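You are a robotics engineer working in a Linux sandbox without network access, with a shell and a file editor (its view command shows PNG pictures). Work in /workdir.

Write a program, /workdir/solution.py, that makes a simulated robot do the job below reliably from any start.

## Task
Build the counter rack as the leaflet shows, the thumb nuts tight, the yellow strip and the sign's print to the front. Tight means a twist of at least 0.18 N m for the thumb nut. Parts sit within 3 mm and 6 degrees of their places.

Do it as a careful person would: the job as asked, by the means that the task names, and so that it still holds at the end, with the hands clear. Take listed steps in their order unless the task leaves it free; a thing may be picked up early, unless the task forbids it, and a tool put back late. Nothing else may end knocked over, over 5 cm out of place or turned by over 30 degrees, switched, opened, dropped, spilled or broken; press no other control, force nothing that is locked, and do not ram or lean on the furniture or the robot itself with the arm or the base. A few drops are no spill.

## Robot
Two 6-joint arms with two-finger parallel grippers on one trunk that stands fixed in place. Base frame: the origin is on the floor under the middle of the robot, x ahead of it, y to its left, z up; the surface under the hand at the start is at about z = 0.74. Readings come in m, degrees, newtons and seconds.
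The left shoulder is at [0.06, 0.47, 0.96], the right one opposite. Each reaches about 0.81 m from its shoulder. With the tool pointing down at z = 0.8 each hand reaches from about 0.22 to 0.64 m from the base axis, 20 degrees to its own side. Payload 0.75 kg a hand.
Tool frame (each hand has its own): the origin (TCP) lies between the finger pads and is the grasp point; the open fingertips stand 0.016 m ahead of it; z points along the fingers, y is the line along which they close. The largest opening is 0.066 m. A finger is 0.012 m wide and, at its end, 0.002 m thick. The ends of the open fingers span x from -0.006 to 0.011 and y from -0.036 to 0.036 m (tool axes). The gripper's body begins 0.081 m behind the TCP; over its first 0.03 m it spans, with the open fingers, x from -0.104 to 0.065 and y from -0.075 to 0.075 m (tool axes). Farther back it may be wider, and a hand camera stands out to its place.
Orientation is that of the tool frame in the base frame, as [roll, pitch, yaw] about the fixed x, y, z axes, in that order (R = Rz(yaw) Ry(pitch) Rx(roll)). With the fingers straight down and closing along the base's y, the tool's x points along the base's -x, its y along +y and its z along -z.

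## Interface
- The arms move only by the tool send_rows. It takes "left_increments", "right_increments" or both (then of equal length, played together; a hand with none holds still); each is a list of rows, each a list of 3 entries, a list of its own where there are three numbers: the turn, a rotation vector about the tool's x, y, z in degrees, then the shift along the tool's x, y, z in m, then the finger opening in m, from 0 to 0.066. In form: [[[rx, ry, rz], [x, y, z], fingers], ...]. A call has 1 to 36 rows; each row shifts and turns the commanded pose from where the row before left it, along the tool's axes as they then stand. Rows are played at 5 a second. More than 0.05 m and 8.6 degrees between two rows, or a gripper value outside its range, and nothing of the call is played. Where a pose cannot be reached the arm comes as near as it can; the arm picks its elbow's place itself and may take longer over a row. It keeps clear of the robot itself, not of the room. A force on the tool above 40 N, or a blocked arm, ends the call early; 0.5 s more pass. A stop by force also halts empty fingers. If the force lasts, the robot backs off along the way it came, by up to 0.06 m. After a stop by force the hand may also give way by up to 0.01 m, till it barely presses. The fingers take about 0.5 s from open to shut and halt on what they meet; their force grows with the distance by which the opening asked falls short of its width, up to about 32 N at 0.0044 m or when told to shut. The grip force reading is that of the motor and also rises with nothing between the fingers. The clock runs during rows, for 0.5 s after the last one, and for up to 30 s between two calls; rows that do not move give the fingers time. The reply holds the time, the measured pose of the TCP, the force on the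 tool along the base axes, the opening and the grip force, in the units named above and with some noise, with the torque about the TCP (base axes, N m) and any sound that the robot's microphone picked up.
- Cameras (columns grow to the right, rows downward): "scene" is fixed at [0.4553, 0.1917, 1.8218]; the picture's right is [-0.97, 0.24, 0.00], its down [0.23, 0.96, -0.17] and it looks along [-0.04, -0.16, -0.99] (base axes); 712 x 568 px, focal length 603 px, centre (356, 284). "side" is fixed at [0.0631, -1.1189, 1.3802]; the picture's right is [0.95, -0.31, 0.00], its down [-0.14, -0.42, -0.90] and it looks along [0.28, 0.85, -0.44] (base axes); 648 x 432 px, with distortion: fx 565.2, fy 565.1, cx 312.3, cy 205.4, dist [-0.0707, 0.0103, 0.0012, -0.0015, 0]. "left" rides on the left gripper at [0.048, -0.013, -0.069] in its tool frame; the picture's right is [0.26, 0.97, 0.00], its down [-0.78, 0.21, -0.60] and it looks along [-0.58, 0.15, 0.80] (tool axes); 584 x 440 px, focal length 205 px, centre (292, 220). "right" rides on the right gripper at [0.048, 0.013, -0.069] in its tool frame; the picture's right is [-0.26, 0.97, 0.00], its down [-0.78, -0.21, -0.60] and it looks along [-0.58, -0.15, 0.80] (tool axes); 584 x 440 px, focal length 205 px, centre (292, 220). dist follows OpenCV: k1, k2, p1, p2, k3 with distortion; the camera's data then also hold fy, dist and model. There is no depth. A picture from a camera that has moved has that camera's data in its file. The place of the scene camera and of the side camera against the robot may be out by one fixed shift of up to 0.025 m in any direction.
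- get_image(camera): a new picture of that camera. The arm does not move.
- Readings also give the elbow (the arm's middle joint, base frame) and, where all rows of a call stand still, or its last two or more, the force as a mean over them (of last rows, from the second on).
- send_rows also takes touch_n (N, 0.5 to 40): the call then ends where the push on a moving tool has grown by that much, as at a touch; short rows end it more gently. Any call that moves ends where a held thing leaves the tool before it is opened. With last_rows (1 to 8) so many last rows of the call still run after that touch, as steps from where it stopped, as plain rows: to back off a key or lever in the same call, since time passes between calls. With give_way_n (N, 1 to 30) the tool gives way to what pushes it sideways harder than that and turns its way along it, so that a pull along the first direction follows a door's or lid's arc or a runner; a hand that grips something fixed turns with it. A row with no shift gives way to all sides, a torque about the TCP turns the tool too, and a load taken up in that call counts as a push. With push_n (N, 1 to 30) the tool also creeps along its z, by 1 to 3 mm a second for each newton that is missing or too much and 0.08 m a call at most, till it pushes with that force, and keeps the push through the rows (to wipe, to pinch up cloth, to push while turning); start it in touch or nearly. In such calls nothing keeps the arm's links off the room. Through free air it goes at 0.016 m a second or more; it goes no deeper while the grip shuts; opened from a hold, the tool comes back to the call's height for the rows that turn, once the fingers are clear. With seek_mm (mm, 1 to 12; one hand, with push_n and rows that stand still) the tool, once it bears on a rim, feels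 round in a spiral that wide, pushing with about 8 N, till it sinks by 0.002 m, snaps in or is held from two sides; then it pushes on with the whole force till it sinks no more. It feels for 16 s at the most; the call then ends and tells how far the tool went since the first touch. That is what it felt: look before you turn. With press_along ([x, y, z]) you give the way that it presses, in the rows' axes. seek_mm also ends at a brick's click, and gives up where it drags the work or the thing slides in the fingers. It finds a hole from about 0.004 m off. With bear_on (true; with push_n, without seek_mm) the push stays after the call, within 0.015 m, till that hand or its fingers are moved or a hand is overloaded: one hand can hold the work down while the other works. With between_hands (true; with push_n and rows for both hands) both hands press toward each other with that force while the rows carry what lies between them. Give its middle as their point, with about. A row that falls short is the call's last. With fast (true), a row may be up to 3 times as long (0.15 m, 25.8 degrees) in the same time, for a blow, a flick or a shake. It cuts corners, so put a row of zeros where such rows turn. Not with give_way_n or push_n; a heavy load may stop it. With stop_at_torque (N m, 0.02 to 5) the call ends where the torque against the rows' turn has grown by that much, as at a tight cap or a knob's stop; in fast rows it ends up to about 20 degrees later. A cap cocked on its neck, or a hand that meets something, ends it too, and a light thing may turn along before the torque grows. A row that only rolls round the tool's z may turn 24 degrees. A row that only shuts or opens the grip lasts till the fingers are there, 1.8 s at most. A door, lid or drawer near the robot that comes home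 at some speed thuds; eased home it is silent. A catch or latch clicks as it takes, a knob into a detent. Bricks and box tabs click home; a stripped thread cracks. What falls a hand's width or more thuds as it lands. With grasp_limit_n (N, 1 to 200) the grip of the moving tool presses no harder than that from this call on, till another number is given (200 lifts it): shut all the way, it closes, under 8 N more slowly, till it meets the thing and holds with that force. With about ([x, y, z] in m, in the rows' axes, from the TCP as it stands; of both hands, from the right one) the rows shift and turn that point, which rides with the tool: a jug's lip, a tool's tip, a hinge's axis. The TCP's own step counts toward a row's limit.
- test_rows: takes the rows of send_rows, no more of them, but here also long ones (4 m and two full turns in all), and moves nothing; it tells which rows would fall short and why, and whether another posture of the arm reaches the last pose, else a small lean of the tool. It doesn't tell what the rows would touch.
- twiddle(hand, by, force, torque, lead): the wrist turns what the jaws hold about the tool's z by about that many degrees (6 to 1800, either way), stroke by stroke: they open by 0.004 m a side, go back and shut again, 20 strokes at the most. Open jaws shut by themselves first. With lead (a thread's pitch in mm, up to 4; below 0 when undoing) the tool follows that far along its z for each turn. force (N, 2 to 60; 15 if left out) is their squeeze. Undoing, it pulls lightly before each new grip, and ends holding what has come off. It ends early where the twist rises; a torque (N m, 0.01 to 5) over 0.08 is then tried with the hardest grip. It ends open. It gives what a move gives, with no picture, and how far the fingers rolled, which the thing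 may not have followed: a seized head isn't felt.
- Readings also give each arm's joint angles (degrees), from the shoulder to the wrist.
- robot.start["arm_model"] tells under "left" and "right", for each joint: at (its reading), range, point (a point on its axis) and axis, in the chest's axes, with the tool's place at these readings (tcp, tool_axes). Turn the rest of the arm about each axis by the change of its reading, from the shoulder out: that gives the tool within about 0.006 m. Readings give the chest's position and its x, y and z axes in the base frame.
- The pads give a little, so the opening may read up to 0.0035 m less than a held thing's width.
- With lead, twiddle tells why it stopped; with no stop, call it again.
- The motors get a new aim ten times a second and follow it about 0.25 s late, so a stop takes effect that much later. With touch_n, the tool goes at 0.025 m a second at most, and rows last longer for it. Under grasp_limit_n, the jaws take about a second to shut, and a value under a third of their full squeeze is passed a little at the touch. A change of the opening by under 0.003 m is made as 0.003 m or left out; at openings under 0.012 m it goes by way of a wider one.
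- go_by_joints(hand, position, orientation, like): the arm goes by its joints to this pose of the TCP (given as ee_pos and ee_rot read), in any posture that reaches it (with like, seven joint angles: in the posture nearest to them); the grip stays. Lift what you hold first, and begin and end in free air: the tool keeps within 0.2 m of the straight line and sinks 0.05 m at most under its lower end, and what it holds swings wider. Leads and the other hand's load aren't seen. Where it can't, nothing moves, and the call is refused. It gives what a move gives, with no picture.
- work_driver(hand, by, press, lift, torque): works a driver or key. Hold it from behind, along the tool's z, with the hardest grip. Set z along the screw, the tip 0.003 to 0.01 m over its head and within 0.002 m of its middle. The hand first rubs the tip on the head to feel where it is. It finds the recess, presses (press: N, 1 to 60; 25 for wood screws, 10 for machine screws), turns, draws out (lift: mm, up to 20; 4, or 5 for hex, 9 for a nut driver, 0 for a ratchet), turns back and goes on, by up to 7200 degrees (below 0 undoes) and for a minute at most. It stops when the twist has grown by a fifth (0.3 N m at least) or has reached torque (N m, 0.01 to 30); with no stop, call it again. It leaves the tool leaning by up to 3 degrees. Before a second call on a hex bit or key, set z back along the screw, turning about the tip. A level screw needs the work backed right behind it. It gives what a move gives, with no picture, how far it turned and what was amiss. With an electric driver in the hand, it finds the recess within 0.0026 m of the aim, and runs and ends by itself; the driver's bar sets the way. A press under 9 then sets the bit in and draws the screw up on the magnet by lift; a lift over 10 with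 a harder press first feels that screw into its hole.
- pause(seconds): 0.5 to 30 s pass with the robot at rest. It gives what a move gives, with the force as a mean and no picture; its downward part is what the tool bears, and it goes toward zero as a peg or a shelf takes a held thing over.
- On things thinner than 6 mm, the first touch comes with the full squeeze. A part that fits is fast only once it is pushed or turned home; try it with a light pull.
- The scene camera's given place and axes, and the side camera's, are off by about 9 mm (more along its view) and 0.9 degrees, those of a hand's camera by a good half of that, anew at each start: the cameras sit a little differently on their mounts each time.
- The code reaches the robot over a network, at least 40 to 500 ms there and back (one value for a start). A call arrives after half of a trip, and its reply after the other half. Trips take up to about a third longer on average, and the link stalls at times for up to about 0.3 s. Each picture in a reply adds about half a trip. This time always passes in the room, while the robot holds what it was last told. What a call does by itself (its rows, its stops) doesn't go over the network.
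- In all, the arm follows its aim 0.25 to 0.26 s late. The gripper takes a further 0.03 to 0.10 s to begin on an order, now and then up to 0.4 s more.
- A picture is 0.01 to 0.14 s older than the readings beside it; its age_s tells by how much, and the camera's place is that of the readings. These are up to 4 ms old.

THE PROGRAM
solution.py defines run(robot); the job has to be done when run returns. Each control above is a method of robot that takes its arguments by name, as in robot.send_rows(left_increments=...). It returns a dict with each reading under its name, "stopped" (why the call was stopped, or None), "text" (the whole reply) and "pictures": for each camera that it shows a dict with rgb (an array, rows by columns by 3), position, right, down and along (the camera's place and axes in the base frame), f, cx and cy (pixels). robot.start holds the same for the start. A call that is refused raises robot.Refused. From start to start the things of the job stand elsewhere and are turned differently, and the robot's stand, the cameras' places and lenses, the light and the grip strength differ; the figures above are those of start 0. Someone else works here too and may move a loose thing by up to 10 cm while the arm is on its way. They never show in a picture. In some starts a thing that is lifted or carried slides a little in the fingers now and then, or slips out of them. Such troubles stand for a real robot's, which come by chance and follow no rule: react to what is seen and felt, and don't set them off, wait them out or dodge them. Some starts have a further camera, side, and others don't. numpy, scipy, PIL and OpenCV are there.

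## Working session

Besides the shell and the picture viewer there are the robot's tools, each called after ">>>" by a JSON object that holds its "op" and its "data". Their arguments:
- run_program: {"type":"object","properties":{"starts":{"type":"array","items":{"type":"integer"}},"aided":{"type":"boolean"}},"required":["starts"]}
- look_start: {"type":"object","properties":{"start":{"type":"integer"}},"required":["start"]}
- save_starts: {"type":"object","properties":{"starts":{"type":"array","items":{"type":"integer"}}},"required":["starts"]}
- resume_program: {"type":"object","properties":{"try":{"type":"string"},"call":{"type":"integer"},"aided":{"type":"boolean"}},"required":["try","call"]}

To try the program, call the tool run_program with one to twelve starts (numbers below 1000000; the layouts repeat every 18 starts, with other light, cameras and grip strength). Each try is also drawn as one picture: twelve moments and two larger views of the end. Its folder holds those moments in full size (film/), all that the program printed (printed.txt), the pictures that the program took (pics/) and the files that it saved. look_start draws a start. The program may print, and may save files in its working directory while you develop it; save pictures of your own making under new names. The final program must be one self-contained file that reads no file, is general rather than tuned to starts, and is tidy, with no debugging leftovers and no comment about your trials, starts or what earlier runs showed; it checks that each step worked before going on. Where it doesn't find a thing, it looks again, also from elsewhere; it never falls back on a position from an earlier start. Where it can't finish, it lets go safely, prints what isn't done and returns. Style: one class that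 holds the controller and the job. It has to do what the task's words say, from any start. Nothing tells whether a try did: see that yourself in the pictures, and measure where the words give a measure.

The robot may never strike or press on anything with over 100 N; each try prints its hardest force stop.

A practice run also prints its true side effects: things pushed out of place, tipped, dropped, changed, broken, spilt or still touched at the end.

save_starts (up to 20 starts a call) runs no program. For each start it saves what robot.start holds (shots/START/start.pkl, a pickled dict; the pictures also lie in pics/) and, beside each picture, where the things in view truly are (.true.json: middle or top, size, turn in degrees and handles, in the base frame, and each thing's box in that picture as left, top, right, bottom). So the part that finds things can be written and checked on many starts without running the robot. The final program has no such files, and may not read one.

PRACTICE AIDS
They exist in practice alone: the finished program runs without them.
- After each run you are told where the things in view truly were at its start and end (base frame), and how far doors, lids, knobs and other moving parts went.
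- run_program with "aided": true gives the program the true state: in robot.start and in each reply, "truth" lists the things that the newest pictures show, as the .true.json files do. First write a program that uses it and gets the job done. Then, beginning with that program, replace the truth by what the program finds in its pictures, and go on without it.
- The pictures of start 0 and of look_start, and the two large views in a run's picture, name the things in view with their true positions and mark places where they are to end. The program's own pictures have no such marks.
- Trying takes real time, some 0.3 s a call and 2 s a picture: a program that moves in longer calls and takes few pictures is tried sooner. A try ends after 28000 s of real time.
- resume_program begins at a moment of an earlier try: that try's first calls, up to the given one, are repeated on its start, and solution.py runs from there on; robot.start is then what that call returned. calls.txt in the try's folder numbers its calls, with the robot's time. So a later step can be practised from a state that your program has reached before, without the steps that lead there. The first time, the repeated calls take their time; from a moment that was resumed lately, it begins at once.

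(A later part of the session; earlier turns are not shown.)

```bash
cd /workdir/src; cat p2_vision.py p3_parts.py
```

```text
# An outline is an array of edge samples: point, direction along the edge, direction across it,
# and the contrast that rises in that direction (ANY where its sign isn't known).

def line(start, end, inward, contrast, spacing=4 * MM):
    start, end = np.array(start, float), np.array(end, float)
    count = max(3, int(norm(end - start) / spacing))
    points = start + (np.arange(count)[:, None] + 0.5) / count * (end - start)
    return np.hstack([points, np.tile(np.r_[unit(end - start), inward, contrast], (count, 1))])


def ring(centre, radius, contrast, count=24):
    angles = (np.arange(count) + 0.5) * 2 * np.pi / count
    out = np.c_[np.cos(angles), np.sin(angles), np.zeros(count)]
    return np.hstack([centre + radius * out, np.cross(UP, out), -out, np.tile(contrast, (count, 1))])


def rectangle(centre, half_x, half_y, contrast, spacing=5 * MM):
    corners = centre + np.array([[-1, -1, 0], [1, -1, 0], [1, 1, 0], [-1, 1, 0]]) * [half_x, half_y, 0]
    return np.vstack([line(a, b, np.cross(UP, unit(b - a)), contrast, spacing)
                      for a, b in zip(corners, np.roll(corners, -1, 0))])


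def rod(start, end, radius, eye, contrast, spacing=4 * MM):
    """The two sides of a round bar as seen from the eye."""
    start, end = np.array(start, float), np.array(end, float)
    axis = unit(end - start)
    towards = eye - start - (eye - start) @ axis * axis
    near = min(radius / norm(towards), 0.99)
    sides = []
    for sign in (1, -1):
        out = near * unit(towards) + sign * np.sqrt(1 - near ** 2) * np.cross(axis, unit(towards))
        sides.append(line(start + radius * out, end + radius * out, -out, contrast, spacing))
    return np.vstack(sides)


def facing(samples, eye):
    """Which samples lie on a side that is turned to the eye."""
    return ((eye - samples[:, :3]) * samples[:, 6:9]).sum(1) < 0


def placed(matrix, samples):
    rotation = matrix[:3, :3].T
    return np.hstack([apply(matrix, samples[:, :3]), samples[:, 3:6] @ rotation,
                      samples[:, 6:9] @ rotation, samples[:, 9:]])


def box(centre, half):
    return SimpleNamespace(frame=pose(centre), half=np.array(half, float), round=False)


def drum(x, y, low, high, radius):
    return SimpleNamespace(frame=shift(x, y, (low + high) / 2),
                           half=np.array([radius, radius, (high - low) / 2]), round=True)


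def moved(matrix, solids):
    return [SimpleNamespace(frame=matrix @ s.frame, half=s.half, round=s.round) for s in solids]


def hidden(points, eye, solids, margin=-0.4 * MM):
    """Which points lie behind one of the solids."""
    result = np.zeros(len(points), bool)
    for solid in solids:
        local, half = inverse(solid.frame), solid.half + margin
        start = apply(local, eye)
        ray = apply(local, points) - start + 1e-12
        first, last = (-half - start) / ray, (half - start) / ray
        enter, leave = np.minimum(first, last).max(1), np.maximum(first, last).min(1)
        if solid.round:
            square = (ray[:, :2] ** 2).sum(1)
            middle = -(ray[:, :2] @ start[:2]) / square
            chord = middle ** 2 - (start[:2] @ start[:2] - half[0] ** 2) / square
            root = np.sqrt(np.maximum(chord, 0))
            enter, leave = np.maximum(enter, middle - root), np.minimum(leave, middle + root)
        result |= np.maximum(enter, 0) < np.minimum(leave, 1)
    return result


def camera_pose(picture):
    axes = np.array([picture["right"], picture["down"], picture["along"]]).T
    return pose(picture["position"], Rotation.from_matrix(axes).as_matrix())


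def make_view(picture, camera):
    rgb = np.asarray(picture["rgb"])
    tone = np.log(cv2.GaussianBlur(rgb.astype(np.float32), (0, 0), 0.6) + 40)
    return SimpleNamespace(rgb=rgb, tone=tone, camera=camera, focal=picture["f"], slopes={},
                           centre=np.array([picture["cx"], picture["cy"]]) - 0.5,
                           free=np.ones(rgb.shape[:2], bool))


def project(view, points):
    local = apply(inverse(view.camera), points)
    return view.focal * local[..., :2] / np.maximum(local[..., 2:], 1e-3) + view.centre


def rays(view, pixels):
    pixels = np.asarray(pixels, float)
    local = np.concatenate([(pixels - view.centre) / view.focal, np.ones(pixels.shape[:-1] + (1,))], -1)
    return unit(local @ view.camera[:3, :3].T)


def on_plane(view, pixels, height):
    ray, eye = rays(view, pixels), view.camera[:3, 3]
    return eye + ray * ((height - eye[2]) / np.minimum(ray[..., 2:], -1e-3))


def sample(image, pixels):
    pixels = np.asarray(pixels, np.float32)
    return cv2.remap(image, pixels[..., 0], pixels[..., 1], cv2.INTER_LINEAR, borderMode=cv2.BORDER_REPLICATE)


def in_sight(view, pixels):
    height, width = view.free.shape
    u, v = np.clip(np.round(pixels), -1, 9999).astype(int).T
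    inside = (u > 2) & (u < width - 3) & (v > 2) & (v < height - 3)
    return inside & view.free[np.clip(v, 0, height - 1), np.clip(u, 0, width - 1)]


def edges_in(view, outline, place, solids=()):
    """The outline's unhidden samples, with their pixels and their normals in the picture."""
    eye = view.camera[:3, 3]
    samples = placed(place, outline(apply(inverse(place), eye)))
    samples = samples[~hidden(samples[:, :3], eye, solids, MM)]
    points = samples[:, :3]
    pixels = project(view, points)
    along = unit(project(view, points + 1e-4 * samples[:, 3:6]) - pixels)
    normals = along[:, ::-1] * [1, -1]
    inward = project(view, points + 1e-4 * samples[:, 6:9]) - pixels
    normals *= np.where((inward * normals).sum(1) < 0, -1, 1)[:, None]
    return samples, pixels, normals


def response(change, contrast):
    return np.where(contrast.any(-1), (change * contrast).sum(-1), norm(change) / np.sqrt(3))


def find_edges(view, pixels, normals, contrasts, width):
    """Looks along each normal for the best edge of the right kind; gives offsets and strengths."""
    steps = np.arange(-np.ceil(width) - 1, np.ceil(width) + 1.01, 0.5)
    across = pixels[:, None] + steps[:, None] * normals[:, None]
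    along = normals[:, None, ::-1] * [1, -1]
    profile = sum(sample(view.tone, across + k * along) for k in (-1, 0, 1)) / 3
    strength = response(profile[:, 2:] - profile[:, :-2], contrasts[:, None])
    before, peak, after = strength[:, :-2], strength[:, 1:-1], strength[:, 2:]
    score = peak * ((peak >= before) & (peak > after)) * np.exp(-0.75 * (steps[2:-2] / width) ** 2)
    best = np.arange(len(pixels)), score.argmax(1)
    curve = np.minimum(before[best] - 2 * peak[best] + after[best], -1e-9)
    offsets = steps[2:-2][best[1]] + np.clip(0.25 * (before[best] - after[best]) / curve, -0.5, 0.5)
    return offsets, np.where(score[best] > 0, peak[best], 0)


def adjoint(place, frame):
    """Converts twists of a frame into twists of a pose that moves with it."""
    relative = inverse(place) @ frame
    rotation, offset = relative[:3, :3], relative[:3, 3]
    return np.block([[rotation, np.cross(offset, rotation.T).T], [np.zeros((3, 3)), rotation]])


def spread(place, frame, shifts, turns):
    """Uncertainty of a pose (mm and degrees, in the axes of a frame) as twists in the pose's own frame."""
    return adjoint(place, frame) * np.r_[np.broadcast_to(shifts, 3) * MM, np.broadcast_to(turns, 3) * DEG]


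def combined(*bases):
    """Independent uncertainties as one, in six columns."""
    axes, sizes, _ = np.linalg.svd(np.hstack(bases), full_matrices=False)
    return axes * sizes


def slope(view, scale):
    if scale not in view.slopes:
        smooth = cv2.GaussianBlur(view.tone, (0, 0), scale)
        change = np.stack([cv2.Sobel(smooth, -1, 1, 0), cv2.Sobel(smooth, -1, 0, 1)], 2) * (0.3 * scale)
        change[~view.free] = change[[0, -1]] = change[:, [0, -1]] = 0
        view.slopes[scale] = change
    return view.slopes[scale]


def seek(views, outline, place, basis, solids=(), scales=(4, 3, 2, 1.5, 1), tries=1000):
    """Coarse alignment of an outline: a random search that narrows in on the strongest edges."""
    rng = np.random.default_rng(0)
    size = basis.shape[1]
    best, middle, cover = np.zeros(size), np.zeros(size), np.eye(size)
    for scale in scales:
        draws = rng.multivariate_normal(middle, cover, tries)
        draws[0] = best
        twists = draws @ basis.T
        rotations = Rotation.from_rotvec(twists[:, 3:]).as_matrix().transpose(0, 2, 1)
        score = -0.25 * (draws ** 2).sum(1)
        guess = place @ from_twist(twists[0])
        for view in views:
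            samples, pixels, normals = edges_in(view, outline, guess, solids)
            near = np.flatnonzero((np.abs(pixels - view.centre) < view.centre + 20).all(1))
            near = near[::1 + len(near) // 300]
            points = apply(inverse(guess), samples[near, :3]) @ rotations + twists[:, None, :3]
            cells = np.clip(project(view, apply(place, points)) + 0.5, 0, np.array(view.free.shape[::-1]) - 1)
            change = slope(view, scale)[cells[..., 1].astype(int), cells[..., 0].astype(int)]
            across = np.einsum("knac,na->knc", change, normals[near])
            score += np.tanh(response(across, samples[near, 9:]) / 0.2).sum(1)
        elite = draws[np.argsort(-score)[:tries // 40]]
        best, middle, cover = elite[0], elite.mean(0), 1.5 * np.cov(elite.T) + 1e-3 * np.eye(size)
    return best


def fit(views, outline, place, basis, solids=(), start=None, widths=(4, 3, 2, 2, 1.5, 1.5)):
    """Fine alignment of an outline with the edges in the views.

    Gives the pose, how many samples found their edge and what share of the visible ones that is,
    what the edges tell about a twist of the pose (an information matrix) and the doubt that remains.
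    """
    state = np.zeros(basis.shape[1]) if start is None else start.copy()
    for width in widths:
        current = place @ from_twist(basis @ state)
        information, pull, count, visible = np.zeros((6, 6)), np.zeros(6), 0, 0
        for view in views:
            samples, pixels, normals = edges_in(view, outline, current, solids)
            seen = in_sight(view, pixels)
            if not seen.any():
                continue
            samples, pixels, normals = samples[seen], pixels[seen], normals[seen]
            offsets, strength = find_edges(view, pixels, normals, samples[:, 9:], width)
            local = apply(inverse(current), samples[:, :3])
            rates = np.array([((project(view, apply(current @ from_twist(step), local)) - pixels) * normals).sum(1)
                              for step in np.eye(6) * 1e-6]).T / 1e-6
            grain = np.hypot(0.32, 0.25 * MM * view.focal / norm(samples[:, :3] - view.camera[:3, 3]))
            noise = np.maximum(grain, width / 4)
            weight = np.clip(strength / 0.06, 0, 1) ** 2 / (noise * (1 + (offsets / noise) ** 2)) ** 2
            information += rates.T @ (rates * weight[:, None])
            pull += rates.T @ (weight * offsets)
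            count += int(((np.abs(offsets) < 2.2 * grain) & (strength > 0.025)).sum())
            visible += len(samples)
        sureness = basis.T @ information @ basis + np.eye(len(state))
        state += np.linalg.solve(sureness, basis.T @ pull - state)
    sizes, axes = np.linalg.eigh(sureness)
    doubt = basis @ axes * 2 / np.sqrt(np.maximum(sizes, 1) + 3)
    return SimpleNamespace(place=place @ from_twist(basis @ state), count=count, share=count / max(visible, 1),
                           information=information, doubt=doubt, strain=norm(state), merit=count ** 2 / max(visible, 1))


def locate(views, outline, place, basis, solids=()):
    """The better of a fit from the expected pose and one from a coarse search round it."""
    starts = None, seek(views, outline, place, basis, solids)
    return max((fit(views, outline, place, basis, solids, start) for start in starts), key=lambda f: f.count - f.strain ** 2)


def finger_outline(opening):
    lines = []
    for side in (1, -1):
        scale, gap = np.array([1, side, 1]) * MM, np.array([0, side * opening / 2, 0])
        for start, end, inward in (((8.76, 3.74, 13), (18.39, 24.74, -35), (-1, 0, 0)),
                                   ((-2.59, 0.4, 12), (-23.26, 6.13, -45), (0, side, 0))):
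            lines.append(line(gap + scale * start, gap + scale * end, inward, -BRIGHT, 2.5 * MM))
    return np.vstack(lines)


def mask_fingers(view, tool, opening):
    """Marks the part of a hand camera's picture that its own fingers cover."""
    covered = np.zeros(view.free.shape, np.uint8)
    for side in (1, -1):
        corners = np.array([(-23.3, 6.1, -45), (-1.5, 0, 16), (8.2, 0, 16), (8.2, 2.4, 16), (18.4, 24.7, -35),
                            (26, 4, -45), (26, 40, -45)]) * [1, side, 1] * MM + [0, side * opening / 2, 0]
        low, tip, inner, outer, high, near, far = project(view, apply(tool, corners))
        down, out = 1500 * unit(low - tip), 1500 * unit(high - outer)
        for polygon in ([low + down, tip, inner, outer, high + out, high + out + down],
                        [near, near + 1500 * unit(far - near), near + down]):
            cv2.fillPoly(covered, [np.round(polygon).astype(np.int32)], 1)
    view.free = cv2.dilate(covered, np.ones((7, 7), np.uint8)) == 0


def grid(*axes):
    return np.stack(np.meshgrid(*axes, indexing="ij"), -1).reshape(-1, len(axes))


def surface_points(solids, spacing=0.016):
    points = []
    for solid in solids:
        local = grid(*(np.linspace(-h, h, int(2 * h / spacing) + 2) for h in solid.half))
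        local = local[(np.abs(local) > solid.half - 1e-9).sum(1) > solid.round]
        if solid.round:
            local[:, :2] = unit(local[:, :2]) * solid.half[0]
        points.append(apply(solid.frame, local))
    return np.vstack(points)


def distances(points, solids, most=0.04):
    """Each point's distance from the nearest solid, negative inside it, up to a limit."""
    least = np.full(len(points), float(most))
    for solid in solids:
        extent = np.abs(solid.frame[:3, :3]) @ solid.half + most
        near = np.flatnonzero(points[:, 2] < solid.frame[2, 3] + extent[2])
        near = near[(np.abs(points[near] - solid.frame[:3, 3]) < extent).all(1)]
        if len(near):
            local = apply(inverse(solid.frame), points[near])
            if solid.round:
                beyond = np.c_[norm(local[:, :2]), np.abs(local[:, 2])] - solid.half[1:]
            else:
                beyond = np.abs(local) - solid.half
            least[near] = np.minimum(least[near], norm(np.maximum(beyond, 0)) + np.minimum(beyond.max(1), 0))
    return least


HAND_SOLIDS = [box((-0.02, 0, -0.11), (0.085, 0.075, 0.03)), box((0, 0, -0.18), (0.035, 0.035, 0.05)),
               box((0.05, 0, -0.072), (0.015, 0.03, 0.01)), box((0.004, 0, -0.055), (0.032, 0.06, 0.026)),
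               box((0.003, 0, -0.008), (0.016, 0.03, 0.024))]
TABLE_SOLIDS = [box((0.6, 0, TABLE - 0.05), (0.45, 1, 0.05))]
TRUNK_SOLIDS = [box((-0.1, 0, 0.735), (0.27, 0.66, 0.1))] + [drum(*spot[:2], 0.8, 0.96, 0.08) for spot in SHOULDER.values()]
FOREARM_SOLIDS = [box((0.13, 0, 0), (0.16, 0.032, 0.032))]
BODY_POINTS, FOREARM_POINTS = surface_points(HAND_SOLIDS[:3], 0.02), surface_points(FOREARM_SOLIDS, 0.035)


def arm_solids(hand, tool):
    return moved(tool, HAND_SOLIDS) + moved(forearm(hand, backward(hand, tool)), FOREARM_SOLIDS)


def forearm_points(hand, tool):
    return apply(forearm(hand, backward(hand, tool)), FOREARM_POINTS)


def hand_points(opening):
    """Points on the fingers, the camera and the body of a gripper, in the tool frame."""
    share, across, outer, side = grid(np.linspace(0, 1, 13), (0, 0.5, 1), (0, 1), (1, -1)).T
    low, high = -2 - 26 * share, 8 + 20 * share
    thick = 7 * share + outer * (2.4 + 25 * share)
    fingers = np.c_[low + across * (high - low), side * (opening / MM / 2 + thick), 16 - 72 * share]
    knuckles = grid((-30, 0, 36), np.array([-1, 1]) * (opening / MM / 2 + 35), (-50, -65))
    return np.vstack([fingers * MM, knuckles * MM, BODY_POINTS])


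def gripping(point, yaw=0.0, lean=0.0, roll=0.0):
    """Tool pose that pinches a point from above: headed, rolled sideways, and leant over its camera."""
    return pose(point) @ turn(2, yaw) @ turn(0, roll) @ turn(1, lean) @ turn(0, np.pi) @ pose(-PINCH)


# The parts.
HALF_LENGTH, HALF_DEPTH = 0.125, 0.08
PLATE, SEAT = 0.014, 0.016
SOCKETS = [(x, y) for x in (-0.095, 0.095) for y in (0.048, -0.048)]
SOCKET_TOP, SOCKET_BORE, SOCKET_RADIUS = 0.038, 0.0119, 0.0147
PEGS = [(-0.06, -0.068), (0.06, -0.068)]
PEG_TOP, PEG_BORE, PEG_RADIUS = 0.037, 0.0049, 0.0077
BOARD, POST_BOARD_HALF, SIGN_BOARD_HALF = 0.01, (0.115, 0.085), (0.1, 0.05)
CUPS = [(x, 0.045) for x in (-0.084, -0.028, 0.028, 0.084)]
STAND_Y, HOLDER_Y = -0.025, 0.028
POST_RADIUS, POST_SHOULDER, POST_TOP, STUD_RADIUS = 0.01, 0.125, 0.138, 0.003
PAN_HEIGHT, PAN_WALL, PAN_FLOOR, HOLE_RADIUS = 0.017, 0.0028, 0.003, 0.0045
SLOT_Y, SLOT_TOP, SLOT_HALF, GROOVE_HALF, STRIP_HALF = 0.0708, 0.022, (0.064, 0.005), (0.0615, 0.0028), (0.1, 0.0062)
NUT_RADIUS, NUT_HEIGHT, NUT_HEAD, NECK_RADIUS, NECK_HEIGHT = 0.0133, 0.0305, 0.025, 0.0105, 0.0175
PITCH, STROKE, TIGHT = 0.001, 300 * DEG, 0.29
WIRE, GUARD_BAR = 0.003, 0.055
SIGN_HALF, SIGN_HEIGHT, SIGN_THICKNESS = 0.06, 0.075, 0.003

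TUBES = ([(x, y, SOCKET_TOP, SOCKET_BORE, SOCKET_RADIUS) for x, y in SOCKETS]
         + [(x, y, PEG_TOP, PEG_BORE, PEG_RADIUS) for x, y in PEGS])
BASE_SOLIDS = ([box((0, 0, PLATE / 2), (HALF_LENGTH, HALF_DEPTH, PLATE / 2))]
               + [drum(x, y, PLATE, top, radius) for x, y, top, _, radius in TUBES])
PAN_SOLIDS = ([box((0, 0, PAN_FLOOR / 2), (HALF_LENGTH, HALF_DEPTH, PAN_FLOOR / 2)),
               box((0, SLOT_Y, SLOT_TOP / 2), (*SLOT_HALF, SLOT_TOP / 2))]
              + [box((side * (HALF_LENGTH - MM), 0, PAN_HEIGHT / 2), (MM, HALF_DEPTH, PAN_HEIGHT / 2))
                 for side in (1, -1)]
              + [box((0, side * (HALF_DEPTH - MM), PAN_HEIGHT / 2), (HALF_LENGTH, MM, PAN_HEIGHT / 2))
                 for side in (1, -1)])
POST_SOLIDS = [drum(0, 0, 0, POST_SHOULDER, POST_RADIUS), drum(0, 0, POST_SHOULDER, POST_TOP, STUD_RADIUS)]
NUT_SOLIDS = [drum(0, 0, 0, NECK_HEIGHT, NECK_RADIUS), drum(0, 0, NECK_HEIGHT, NUT_HEIGHT, NUT_RADIUS)]
GUARD_SOLIDS = ([box((0, 0, GUARD_BAR), (0.06 + WIRE, WIRE, WIRE))] + [drum(x, 0, 0, GUARD_BAR, WIRE) for x, _ in PEGS])
SIGN_SOLIDS = [box((0, 0, SIGN_HEIGHT / 2), (SIGN_HALF, SIGN_THICKNESS / 2, SIGN_HEIGHT / 2))]


def unhidden(edges, eye, solids):
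    edges = np.vstack(edges)
    return edges[~hidden(edges[:, :3], eye, solids)]


def silhouette(low, high, eye, height):
    """Of the lower and upper edge of an upright wall, the samples that stand out against the background."""
    return np.vstack([edge[facing(edge, eye) == (eye[2] > level) ^ upper]
                      for edge, level, upper in ((low, height[0], False), (high, height[1], True))])


def drum_outline(low, high, radius, eye, contrast, count=24):
    ends = [ring((0, 0, z), radius, contrast, count) for z in (low, high)]
    edges = [silhouette(*ends, eye, (low, high))]
    if norm(eye[:2]) > 1.5 * radius:
        edges.append(rod((0, 0, low), (0, 0, high), radius, eye, contrast, 3 * MM))
    return np.vstack(edges)


def base_outline(eye):
    edges = [rectangle((0, 0, PLATE), HALF_LENGTH, HALF_DEPTH, BLUE)]
    for x, y, top, bore, radius in TUBES:
        count = int(2000 * radius)
        rim = ring((x, y, top), radius, BRIGHT, count)
        edges += [ring((x, y, top), bore, -BRIGHT, count), rim[facing(rim, eye)]]
    return unhidden(edges, eye, BASE_SOLIDS)


def block_outline(centre, half_x, half_y, low, high, eye, backdrop, flank, foot):
    """A block's edges, with the contrasts of its top against the backdrop and its sides, and of its foot."""
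    top, bottom = (rectangle((*centre, z), half_x, half_y, contrast) for z, contrast in ((high, flank), (low, foot)))
    near = facing(top, eye)
    top[~near, 9:] = backdrop
    return np.vstack([top, bottom[near]])


def pan_outline(eye):
    rim, floor = (rectangle((0, 0, z), HALF_LENGTH - PAN_WALL, HALF_DEPTH - PAN_WALL, sign * BRIGHT)
                  for z, sign in ((PAN_HEIGHT, -1), (PAN_FLOOR, 1)))
    rim[facing(rim, eye), 9:] = ANY
    edges = [block_outline((0, 0), HALF_LENGTH, HALF_DEPTH, 0, PAN_HEIGHT, eye, BLUE, BLUE + BRIGHT / 2, ANY),
             block_outline((0, SLOT_Y), *SLOT_HALF, PAN_FLOOR, SLOT_TOP, eye, ANY, BRIGHT, -BRIGHT),
             rim, floor[~facing(floor, eye)]]
    edges += [ring((x, y, PAN_FLOOR), HOLE_RADIUS, ANY, 16) for x, y in SOCKETS]
    if 0.6 * norm(eye) < eye[2] < 0.3:
        groove = rectangle((0, SLOT_Y, SLOT_TOP), *GROOVE_HALF, -BRIGHT, 4 * MM)
        edges.append(groove[facing(groove, eye) | (abs(eye[1] - SLOT_Y) < 0.2 * eye[2])])
    if eye[1] < -HALF_DEPTH - 0.05 * norm(eye):
        wall = shift(0, -HALF_DEPTH, PAN_HEIGHT / 2) @ turn(0, np.pi / 2)
        edges.append(placed(wall, rectangle((0, 0, 0), *STRIP_HALF, YELLOW, 4 * MM)))
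    return unhidden(edges, eye, PAN_SOLIDS)


def post_outline(eye):
    foot = ring((0, 0, 0), POST_RADIUS, ANY)
    edges = [ring((0, 0, POST_SHOULDER), POST_RADIUS, BLUE, 32), foot[facing(foot, eye)]]
    if norm(eye[:2]) > 2 * POST_RADIUS:
        edges += [rod((0, 0, 0), (0, 0, POST_SHOULDER), POST_RADIUS, eye, ANY),
                  rod((0, 0, POST_SHOULDER + 4 * MM), (0, 0, POST_TOP - MM), STUD_RADIUS, eye, ANY)]
    return unhidden(edges, eye, POST_SOLIDS)


def nut_outline(eye):
    head = drum_outline(NECK_HEIGHT, NUT_HEIGHT, NUT_RADIUS, eye, RED)
    neck = drum_outline(0, NECK_HEIGHT, NECK_RADIUS, eye, RED)
    beyond = [eye + 2 * (edge[:, :3] - eye) for edge in (head, neck)]
    return np.vstack([head[~hidden(beyond[0], eye, NUT_SOLIDS[:1])], neck[~hidden(beyond[1], eye, NUT_SOLIDS[1:])]])


def cap(centre, outward, eye, contrast):
    """The outline of the round end of a wire."""
    towards = unit(eye - centre)
    ahead = unit(outward - outward @ towards * towards)
    frame = pose(centre, np.array([ahead, np.cross(towards, ahead), towards]).T)
    return placed(frame, ring(np.zeros(3), WIRE, contrast, 14)[[-2, -1, 0, 1]])


def guard_outline(eye):
    edges = [rod((-0.057, 0, GUARD_BAR), (0.057, 0, GUARD_BAR), WIRE, eye, ANY, 3 * MM)]
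    bar = moved(shift(z=GUARD_BAR) @ turn(1, np.pi / 2), [drum(0, 0, -0.062, 0.062, WIRE + MM)])
    for x, _ in PEGS:
        foot = ring((x, 0, 0), WIRE, ANY, 12)
        edges += [unhidden([rod((x, 0, 0), (x, 0, GUARD_BAR), WIRE, eye, ANY, 3 * MM), foot[facing(foot, eye)]], eye, bar),
                  cap(np.array([x, 0, GUARD_BAR]), np.array([x, 0, 0.06]), eye, ANY)]
    return np.vstack(edges)


def sign_outline(eye):
    upright = shift(z=SIGN_HEIGHT / 2) @ turn(0, np.pi / 2)
    local, half = apply(inverse(upright), eye), SIGN_THICKNESS / 2
    faces = [rectangle((0, 0, z), SIGN_HALF, SIGN_HEIGHT / 2, YELLOW, 3 * MM) for z in (-half, half)]
    edges = [silhouette(*faces, local, (-half, half))]
    if local[2] > 0.25 * norm(local):
        edges.append(rectangle((0, -0.0045, half), 0.036, 0.0115, RED, 3 * MM))
    return placed(upright, np.vstack(edges))


def board_outline(half_x, half_y, eye):
    return silhouette(*(rectangle((0, 0, z), half_x, half_y, -BRIGHT) for z in (0, BOARD)), eye, (0, BOARD))


def post_board_outline(eye):
    return board_outline(*POST_BOARD_HALF, eye)


def sign_board_outline(eye):
    return board_outline(*SIGN_BOARD_HALF, eye)


KINDS = {
    "base": (base_outline, BASE_SOLIDS),
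    "pan": (pan_outline, PAN_SOLIDS),
    "post": (post_outline, POST_SOLIDS),
    "nut": (nut_outline, NUT_SOLIDS),
    "guard": (guard_outline, GUARD_SOLIDS),
    "sign": (sign_outline, SIGN_SOLIDS),
    "post board": (post_board_outline, [box((0, 0, BOARD / 2), (*POST_BOARD_HALF, BOARD / 2))]
                   + [drum(x, y, BOARD, 0.024, 0.0135) for x, y in CUPS]),
    "sign board": (sign_board_outline, [box((0, 0, BOARD / 2), (*SIGN_BOARD_HALF, BOARD / 2)),
                                        box((0, HOLDER_Y, 0.02), (0.04, 0.006, 0.01))]
                   + [drum(x, STAND_Y, BOARD, 0.034, 0.0075) for x, _ in PEGS]),
    "leaflet": (None, moved(turn(0, -20 * DEG), [box((0, 0.05, 0.15), (0.22, 0.05, 0.15))])),
}
# The flat things: the contrast against the table and its size, and the height of the edge that shows it.
FLAT = {"base": (BLUE, 0.5, PLATE), "pan": (BLUE, 0.5, PAN_HEIGHT),
        "post board": (-BRIGHT, 0.25, BOARD), "sign board": (-BRIGHT, 0.25, BOARD)}


def make_part(kind, place, carrier=None):
    outline, solids = KINDS[kind]
    return SimpleNamespace(kind=kind, place=place, carrier=carrier, outline=outline, solids=solids,
                           points=surface_points(solids), fitted=False, examined=False)


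def solids_of(parts):
    return [solid for part in parts for solid in moved(part.place, part.solids)]


def without(parts, others):
    return [part for part in parts if not any(part is other for other in others)]


def joined(parts):
    """The outline of several parts together, in the frame of the first."""
    members = [(inverse(parts[0].place) @ part.place, part) for part in parts]

    def outline(eye):
        edges = [placed(local, part.outline(apply(inverse(local), eye))) for local, part in members]
        return unhidden(edges, eye, [solid for local, part in members for solid in moved(local, part.solids)])

    return outline if len(parts) > 1 else parts[0].outline
```

```bash
cd /workdir/src; cat p3b_survey.py p4_styles.py p6_survey.py
```

```text
# A plan is a picture redrawn from above, with a cell for each spot of the table.
CELL = 0.004
PLAN_CORNER, PLAN_SHAPE = np.array([0.1, -0.7]), (210, 375)


def make_plan(view, height):
    """The view's colours against those of the table, and which cells are seen and lie on the table."""
    spots = np.c_[PLAN_CORNER + CELL * grid(*map(np.arange, PLAN_SHAPE)), np.full(np.prod(PLAN_SHAPE), height)]
    pixels = project(view, spots)
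    seen = in_sight(view, pixels).reshape(PLAN_SHAPE)
    tone = sample(view.tone, pixels.reshape(*PLAN_SHAPE, 2))
    warm = seen & (tone @ BLUE < np.quantile((tone @ BLUE)[seen], 0.3))
    tone -= np.median(tone[warm], 0)
    wood = seen & (np.abs(tone @ BLUE) < 0.14) & (tone @ RED < 0.12)
    top = cv2.convexHull(np.argwhere(max(patches(wood, 5), key=np.sum))[:, ::-1].astype(np.int32))
    table = cv2.fillConvexPoly(np.zeros(PLAN_SHAPE, np.uint8), top, 1) > 0
    return SimpleNamespace(tone=tone, seen=seen, wood=wood, table=table, spots=spots.reshape(*PLAN_SHAPE, 3))


def patches(mask, least):
    """The connected regions of a mask that are at least this many cells wide."""
    count, labels = cv2.connectedComponents(cv2.morphologyEx(mask.astype(np.uint8), cv2.MORPH_OPEN,
                                                             np.ones((least, least), np.uint8)))
    return [labels == label for label in range(1, count)]


def within_table(plan, margin):
    """The cells that lie this far inside the table's edges; a margin below zero takes in cells outside."""
    inside = plan.table.astype(np.uint8)
    return CELL * (cv2.distanceTransform(inside, cv2.DIST_L2, 3) - cv2.distanceTransform(1 - inside, cv2.DIST_L2, 3)) > margin


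def best_rectangle(plan, contrast, step, half, taken):
    """The place of the rectangle whose sides best follow edges of this contrast, away from what is taken.

    The edges' flux through the sides is summed up as their divergence over the area.
    """
    image = cv2.GaussianBlur(plan.tone @ contrast, (0, 0), 1.2)
    room = distances(plan.spots.reshape(-1, 3), taken).reshape(PLAN_SHAPE)
    change = np.array(np.gradient(image)) * plan.seen * (room > 6 * MM)
    change /= np.hypot(np.hypot(*change), step / 6)
    flux = -np.gradient(change[0], axis=0) - np.gradient(change[1], axis=1)
    blocked = (room < -2 * MM) | ~within_table(plan, -0.08)
    image = (flux * CELL / (4 * sum(half)) - blocked * CELL ** 2 / np.prod(half)).astype(np.float32)
    outside = ~within_table(plan, 0.03)
    offsets, best = CELL * (grid(np.arange(81), np.arange(81)) - 40), (-np.inf, None)
    for yaw in np.arange(-180, 0, 3) * DEG:
        beyond = (np.abs(offsets @ turn(2, yaw)[:2, :2]) - half).max(1).reshape(81, 81)
        scores = cv2.filter2D(image, -1, np.clip(0.5 - beyond / CELL, 0, 1)) - outside
        if scores.max() > best[0]:
            best = scores.max(), shift(*plan.spots.reshape(-1, 3)[scores.argmax(), :2], TABLE) @ turn(2, yaw)
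    return best[1]


def footprint(place, half):
    return moved(place, [box((0, 0, 0), (*half[:2], 0.3))])


def footprints(parts):
    """Tall boxes over the spots of the table that these parts take up."""
    boxes = []
    for part in parts:
        frame = level(part.place)
        points = apply(inverse(frame) @ part.place, part.points)
        low, high = points.min(0), points.max(0)
        boxes += footprint(frame @ pose((low + high) / 2), (high - low) / 2)
    return boxes


def red_spots(view):
    """The middles of the red patches in a view, the largest first, with their areas in pixels."""
    redness = view.tone @ RED
    red = (redness - np.median(redness) > 0.3) & view.free
    return sorted(((patch.sum(), np.argwhere(patch).mean(0)[::-1]) for patch in patches(red, 4)),
                  key=lambda spot: -spot[0])


def find_stud(view, near):
    """The middle of a stud's top, which is an even, light disc, on the level of a point near it."""
    steps, circle = np.arange(-4, 4.01, 0.1) * MM, ring(np.zeros(3), MM, ANY, 16)[:, :3]
    spots, light = near + grid(steps, steps, [0]), (view.tone @ (BRIGHT - BLUE)).astype(np.float32)
    core, inner, outer = (sample(light, project(view, spots[:, None] + radius * circle)) for radius in (0.6, 1.6, 3))
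    scores = np.tanh((inner - outer) / 0.15).mean(1) - 3 * np.hstack([core, inner]).std(1)
    return spots[np.argmax(scores - (norm(spots - near) / 0.01) ** 2)]


def table_edge(plan):
    """How far ahead of the robot the table begins."""
    middle = plan.wood & plan.table & (np.abs(plan.spots[..., 1]) < 0.3)
    return PLAN_CORNER[0] + CELL * np.quantile(middle.argmax(0)[middle.any(0)], 0.3)


def table_spots(plan):
    """Spots in a coarse grid that lie well within the table."""
    spots = plan.spots[::12, ::16][within_table(plan, 0.056)[::12, ::16]]
    return np.array([spot for spot in spots if reachable_spot(spot)])


def leaflet_place(plan, edge):
    """The middle of the leaflet's foot, which is the near side of the largest white patch at the back of the table."""
    white = plan.seen & (plan.tone @ BLUE > 0.15) & (plan.tone @ BRIGHT > 0) & (np.abs(plan.spots[..., 1]) < 0.45)
    white = cv2.dilate((white & (plan.spots[..., 0] > edge + 0.35)).astype(np.uint8), np.ones((3, 3), np.uint8))
    spots = plan.spots[max(patches(white, 5), key=np.sum, default=white > 0)]
    if len(spots) * CELL ** 2 < 0.004:
        raise RuntimeError("the leaflet isn't found")
    foot = spots[spots[:, 0] < np.quantile(spots[:, 0], 0.02) + 0.03]
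    return shift(foot[:, 0].min(), (foot[:, 1].min() + foot[:, 1].max()) / 2, TABLE) @ turn(2, -np.pi / 2)


def reachable_spot(spot):
    return min(norm((spot - shoulder)[:2]) for shoulder in SHOULDER.values()) < 0.75 and spot[0] > 0.15


# The base's state on the table is its x, y and heading.
FACING = -np.pi / 2
STUD_HANDS = ["left" if x < 0 else "right" for x, _ in SOCKETS]


def lying_at(state):
    return shift(state[0], state[1], TABLE) @ turn(2, state[2])


def laid_out(states, points):
    """Points of the base's plate for each of several states."""
    spots = np.array(points)[:, :2] @ [1, 1j] * np.exp(1j * states[:, 2:]) + states[:, :2] @ [[1], [1j]]
    return np.stack([spots.real, spots.imag, np.full(spots.shape, TABLE + PLATE / 2)], -1)


def crowding(states, solids):
    """A cost for each state that rises as the base comes near one of the solids."""
    corners = grid((-HALF_LENGTH, HALF_LENGTH), (-HALF_DEPTH, HALF_DEPTH))
    rim = laid_out(states, np.vstack([corners, rectangle(np.zeros(3), HALF_LENGTH, HALF_DEPTH, ANY, 0.014)[:, :2]]))
    gaps = distances(rim.reshape(-1, 3), solids, 0.025).reshape(len(states), -1).min(1)
    return ((0.025 - gaps) / 0.012) ** 2 + np.maximum(0.008 - gaps, 0) / MM


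def base_route(place, others, edge):
    """States that take the base to where it faces the robot and a hand can stand upright over each stud.

    It turns on the spot, where there is room for that. The route is empty if the base stands well already.
    """
    solids = footprints(others)
    start = np.array([*place[:2, 3], FACING + wrap(heading(place[:3, 0]) - FACING)])
    goals = np.vstack([start, grid(edge + np.arange(0.06, 0.2, 0.007), np.arange(-0.1, 0.22, 0.007),
                                   FACING + np.arange(-12, 13, 4) * DEG)])
    studs = laid_out(goals, SOCKETS)
    stretch = norm((studs - [SHOULDER[hand] for hand in STUD_HANDS])[..., :2]).max(1)
    overhang = edge + 0.036 - studs[..., 0].min(1)
    costs = ((np.maximum(stretch - 0.55, 0) / 0.016) ** 2 + (np.maximum(overhang, 0) / 0.012) ** 2
             + ((goals[:, 2] - FACING) / (20 * DEG)) ** 2 + 5 * norm(goals[:, :2] - start[:2]))
    shortlist = np.r_[0, np.flatnonzero(costs < costs.min() + 30)]
    goals, costs = goals[shortlist], costs[shortlist] + crowding(goals[shortlist], solids)
    if costs[0] < costs.min() + 1:
        return []
    goal, routes = goals[costs.argmin()], []
    for spot in goal[:2] + grid(np.arange(-0.02, 0.05, 0.01), np.arange(-0.06, 0.061, 0.008)):
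        corners = np.array([start, (*spot, start[2]), (*spot, goal[2]), goal])
        sizes = norm(np.diff(corners, axis=0) * [1, 1, 0.12])
        states = np.vstack([np.linspace(a, b, 2 + int(size / 0.012))[1:]
                            for a, b, size in zip(corners, corners[1:], sizes)])
        crowd = crowding(states, solids)
        routes.append((crowd.max() + crowd.mean() + 10 * sizes.sum() + 300 * max(0, edge + 0.07 - spot[0]), states))
    return list(min(routes, key=lambda route: route[0])[1])


def nut_grip(lean):
    """The grip on a nut's head or, coming from its open end, on its neck; the lean is in degrees."""
    return gripping((0, 0, 0.024 if abs(lean) < 110 else 0.006), 0, lean * DEG)


def tipped(angles, height):
    """Turns about the x axis at a height."""
    return np.array([shift(z=height) @ turn(0, angle * DEG) @ shift(z=-height) for angle in angles])


# How each part is handled: its grips with their costs; the turns that leave it the same, and those that it
# may be taken in; the fingers' opening; the height from which it is viewed and to which it is lifted; its
# play in the fingers (mm, degrees); its feet, and how high they are above their seats when they enter.
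AS_IT_IS = np.eye(4)[None]
ROUND = np.array([turn(2, angle * DEG) for angle in range(0, 360, 15)])
NUT_GRIP = gripping((PINCH[0], 0, NUT_HEAD))
SEARCH = [(0, 0)] + [(1.8 * MM * np.cos(k * DEG), 1.8 * MM * np.sin(k * DEG)) for k in (0, 180, 60, 240, 120, 300)]
SLOT_SEARCH = [(0, y * MM) for y in (0, 1.5, -1.5, 3, -3, 4.5, -4.5)]
SOCKET_GRIP, SOCKET_OPENING = 0.029, 0.044
STYLES = {
    "guard": SimpleNamespace(
        grips=[(0, gripping((0, 0, GUARD_BAR), yaw, lean * DEG, roll * DEG))
               for yaw in (0, np.pi) for lean in (0, -10, 10) for roll in (0, -6, 6, -12, 12)],
        spins=AS_IT_IS, takes=AS_IT_IS, width=2 * WIRE, opening=0.024, hover=0.07, lift=0.04, play=((2, 0.5, 1), (2, 1, 1)),
        feet=np.array([(x, 0, 0) for x, _ in PEGS]), entry=PEG_TOP - SEAT),
    "post": SimpleNamespace(
        grips=[(0, gripping((0, 0, 0.11 - max(0, lean - 30) * MM), 0, lean * DEG)) for lean in range(0, 70, 5)],
        spins=ROUND, takes=ROUND, width=2 * POST_RADIUS, opening=0.038, hover=0.06, lift=0.03, play=((1, 0.4, 1), (1, 1.5, 0.5)),
        feet=np.zeros((1, 3)), entry=SOCKET_TOP - SEAT),
    "pan": SimpleNamespace(
        grips=[(0, gripping((0, PAN_WALL / 2 - HALF_DEPTH, 0.0115), yaw, lean * DEG))
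               for yaw in (0, np.pi) for lean in (0, -10, 10)],
        spins=AS_IT_IS, takes=tipped((0, -5, 5, -10), 0), width=PAN_WALL, opening=0.024, hover=0.08, lift=0.05,
        play=((2, 1, 2), (5, 2, 1.5)), feet=np.array([(x, y, 0) for x, y in SOCKETS]),
        entry=POST_TOP - POST_SHOULDER),
    "nut": SimpleNamespace(
        grips=[(0.2 * (lean < 0), nut_grip(lean)) for lean in range(-175, 181, 5)],
        spins=ROUND, takes=ROUND, width=2 * NUT_RADIUS, opening=0.042, hover=0.05, lift=0.014, play=((1.5, 0.5, 1), (1.5, 2, 0.5)),
        feet=np.zeros((1, 3)), entry=0.004),
    "sign": SimpleNamespace(
        grips=[(10 * abs(x), gripping((x, 0, 0.066), yaw, lean * DEG))
               for x in (0, -0.03, 0.03) for yaw in (0, np.pi) for lean in (0, -12, 12, -24, 24, -34, 34)],
        spins=AS_IT_IS, takes=tipped((0, -4, 4, -8, 8, -11, 11), 0.01), width=SIGN_THICKNESS, opening=0.034, hover=0.06, lift=0.035,
        play=((2, 0.5, 1.5), (2, 2, 1)), feet=np.array([(-SIGN_HALF, 0, 0), (SIGN_HALF, 0, 0)]),
        entry=SLOT_TOP - PAN_FLOOR),
}
STYLES["pan"].takes = shift(y=-HALF_DEPTH) @ STYLES["pan"].takes @ shift(y=HALF_DEPTH)


def tilt_of(place):
    return angle_between(place[:3, 2], UP)


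def flat_side_up(place):
    """The same round part, spun so that its y axis is level."""
    return place @ turn(2, heading(place[2, :2])) if tilt_of(place) > 10 * DEG else place


def resting_poses(spot, radius, height):
    """The ways in which a round part may rest at a spot: upright, on its head, or on its side."""
    lying = [pose(spot + radius * UP) @ turn(2, yaw * DEG) @ turn(1, -np.pi / 2) @ shift(z=-height / 2)
             for yaw in range(0, 360, 30)]
    return [pose(spot), pose(spot + height * UP) @ turn(0, np.pi)] + lying

    # ---------------------------------------------------------------- finding things

    def of_kind(self, kind):
        return [part for part in self.parts if part.kind == kind]

    def with_load(self, part):
        return [part] + [other for other in self.parts if other.carrier is part]

    def shift_parts(self, parts, change):
        for part in parts:
            part.place = change @ part.place

    def find(self, parts, view, doubt, swivel, guess=None):
        """Fits resting parts as one to a view; they may be this far (mm, degrees) from where they are expected."""
        guess = parts[0].place if guess is None else guess
        basis = spread(guess, pose(guess[:3, 3]), (doubt, doubt, 1.5), (0.2, 0.2, swivel))
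        if parts[0].kind in FLAT:
            basis = combined(basis, spread(guess, view.camera, *view.doubt))
        found = locate([view], joined(parts), guess, basis, self.others(view.hand, parts))
        found.seen = found.count >= 15 and found.share >= 0.45
        if not found.seen:
            found.place, found.doubt = guess, basis
        found.change = found.place @ inverse(parts[0].place)
        return found

    def sight(self, parts, view, doubt, swivel):
        """Measures resting parts and takes along what they carry or are fitted to."""
        found, main = self.find(parts, view, doubt, swivel), parts[0]
        self.shift_parts(self.with_load(self.base if main is self.pan and main.fitted else main), found.change)
        return found

    def overhead(self):
        picture = self.picture("scene")
        fix, doubt = (np.eye(4), (12, 0.3)) if self.scene_fix is None else (self.scene_fix, (3, 0.3))
        view = make_view(picture, fix @ camera_pose(picture))
        view.hand, view.doubt = None, doubt
        return view

    def overviews(self):
        """Views of the table: from the scene camera, and then, if more are wanted, from each hand."""
        for hand in HANDS:
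            self.park(hand)
        yield self.overhead()
        for hand in HANDS[::-1]:
            for side in (0.3, 0.05):
                if self.arms[hand].held is None:
                    self.travel(hand, pointing(hand, (0.36, side * SIDE[hand], 1.06), 0, 20 * DEG)
                                @ turn(2, -SIDE[hand] * np.pi / 4), OPEN)
                    yield self.look(hand)
            self.park(hand)

    def search_flat(self, part, view, taken):
        """The best fit of a flat thing with its load to the rectangles in a view that are like it."""
        top = self.pan if part is self.base and self.pan.fitted else part
        contrast, step, edge = FLAT[top.kind]
        plan, half = make_plan(view, TABLE + top.place[2, 3] - part.place[2, 3] + edge), part.solids[0].half[:2]
        fits = []
        while len(fits) < 6 and not any(found.share > 0.66 for found in fits):
            place = best_rectangle(plan, contrast, step, half, taken)
            taken = taken + footprint(place, half)
            fits += [self.find(self.with_load(part), view, 5, 2, guess) for guess in (place, place @ turn(2, np.pi))]
        return fits

    def spot_flats(self, parts, view):
        """Looks for flat things where they were, and else all over the view; gives those that aren't found."""
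        fits = [[self.find(self.with_load(part), view, 6, 2)] if part.place[2, 3] > TABLE / 2 else [] for part in parts]
        taken, missing = footprint(self.leaflet.place @ shift(y=0.15), (0.21, 0.15)), []
        for part, options in sorted(zip(parts, fits), key=lambda pair: not any(found.share > 0.66 for found in pair[1])):
            if not any(found.share > 0.66 for found in options):
                options += self.search_flat(part, view, taken)
            best = max(options, key=lambda found: found.merit)
            if best.share < 0.55:
                missing.append(part)
                continue
            self.shift_parts(self.with_load(part), level(best.place, TABLE) @ inverse(part.place))
            part.examined, taken = False, taken + footprint(part.place, part.solids[0].half)
        return missing

    def floor_at(self, view, pixel, above):
        """The spot on the table or on a flat thing that has something this far above it at a pixel."""
        spots = [on_plane(view, pixel, TABLE + above) - above * UP]
        for part in self.parts:
            if part.kind in FLAT:
                plate = part.solids[0].half
                spot = on_plane(view, pixel, part.place[2, 3] + 2 * plate[2] + above) - above * UP
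                if (np.abs(apply(inverse(part.place), spot)) < plate)[:2].all():
                    spots.append(spot)
        return max(spots, key=lambda spot: spot[2])

    def spot_nuts(self, view):
        """Takes red patches of a nut's size that nothing known accounts for to be the missing nuts."""
        eye = view.camera[:3, 3]
        for area, pixel in red_spots(view):
            spot = self.floor_at(view, pixel, NECK_HEIGHT)
            middle = spot + NECK_HEIGHT * UP
            size = np.sqrt(area) * norm(middle - eye) / view.focal
            known = solids_of(self.of_kind("nut") + [self.sign, self.leaflet])
            if (len(self.of_kind("nut")) < 4 and 0.015 < size < 0.05 and reachable_spot(spot)
                    and not hidden((middle + 0.02 * unit(middle - eye))[None], eye, known, 6 * MM)[0]):
                self.parts.append(make_part("nut", pose(spot)))

    def survey(self):
        """Finds the flat things with their loads, and the nuts that aren't known."""
        missing = [part for part in self.parts if part.kind in FLAT and not part.fitted
                   and all(arm.held is not part for arm in self.arms.values())]
        self.parts = [part for part in self.parts if part.kind != "nut" or part.examined or part.carrier]
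        for view in self.overviews():
            if view.hand is None:
                plan = make_plan(view, TABLE)
                self.table_edge, self.table_spots = table_edge(plan), table_spots(plan)
                self.leaflet.place = leaflet_place(plan, self.table_edge)
            missing = self.spot_flats(missing, view)
            self.spot_nuts(view)
            if not missing and len(self.of_kind("nut")) == 4:
                break
        if missing:
            raise RuntimeError("the %s isn't found" % missing[0].kind)

    def get_bearings(self):
        """Surveys the table, calibrates the hands on the base, and the scene camera after them."""
        self.scene_fix = None
        self.survey()
        surveyed, rest = self.base.place, without(self.parts, [self.base])
        self.calibrate(self.base)
        found = self.find([self.base], self.overhead(), 3, 1, surveyed)
        if not found.seen:
            raise RuntimeError("the base has been moved")
        self.scene_fix = inverse(found.change)
        self.shift_parts(rest, self.base.place @ inverse(surveyed))
        self.survey()

    def nearer_hand(self, part):
        return min(HANDS, key=lambda hand: norm(part.place[:3, 3] - SHOULDER[hand]))

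    def close_look(self, part, span, lean, aside=0):
        """A view of a part from the hand that is nearer to it."""
        hand, middle = self.nearer_hand(part), apply(part.place, part.points.mean(0))
        self.make_room(hand, middle)
        self.travel(hand, self.vantage(hand, middle, span, 0, lean, self.with_load(part), aside), OPEN)
        return self.look(hand)

    def examine(self, part):
        """Takes a close look at a flat thing or the sign, to measure it and to tell its front from its rear."""
        if part.examined:
            return
        parts, view = self.with_load(part), self.close_look(part, 0.22, 32)
        found = max((self.find(parts, view, 6, 2, part.place @ turn(2, yaw)) for yaw in (0, np.pi)),
                    key=lambda option: option.merit)
        if not found.seen:
            raise RuntimeError("the %s isn't where it was" % part.kind)
        self.shift_parts(parts, found.change)
        part.examined = True

    def examine_nut(self, nut):
        """Looks at a nut from above and from the side to learn how it lies."""
        if nut.examined:
            return
        views = [self.close_look(nut, 0.15, 8), self.close_look(nut, 0.15, 40, 50)]
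        middle, options = apply(nut.place, (0, 0, NUT_HEIGHT / 2)), []
        spot = self.floor_at(views[0], project(views[0], middle), NUT_HEIGHT / 2)
        for guess in resting_poses(spot, NUT_RADIUS, NUT_HEIGHT):
            centre = pose(apply(guess, (0, 0, NUT_HEIGHT / 2)))
            turns = (8, 8, 12) if abs(guess[2, 2]) < 0.5 else (0.5, 0.5, 0)
            fits = [locate([view], nut.outline, guess, spread(guess, centre, (5, 5, 2.5), turns),
                           self.others(view.hand, [nut])) for view in views]
            axes = [found.place[:3, 2] for found in fits]
            options.append((sum(found.share for found in fits) - angle_between(*axes) - 0.1 * (turns[0] > 1),
                            blend(fits[0].place, fits[1].place, 0.5)))
        score, place = max(options, key=lambda option: option[0])
        if score < 0.9:
            self.parts = without(self.parts, [nut])
            raise RuntimeError("a nut isn't where it was")
        nut.place, nut.examined = place, True
```

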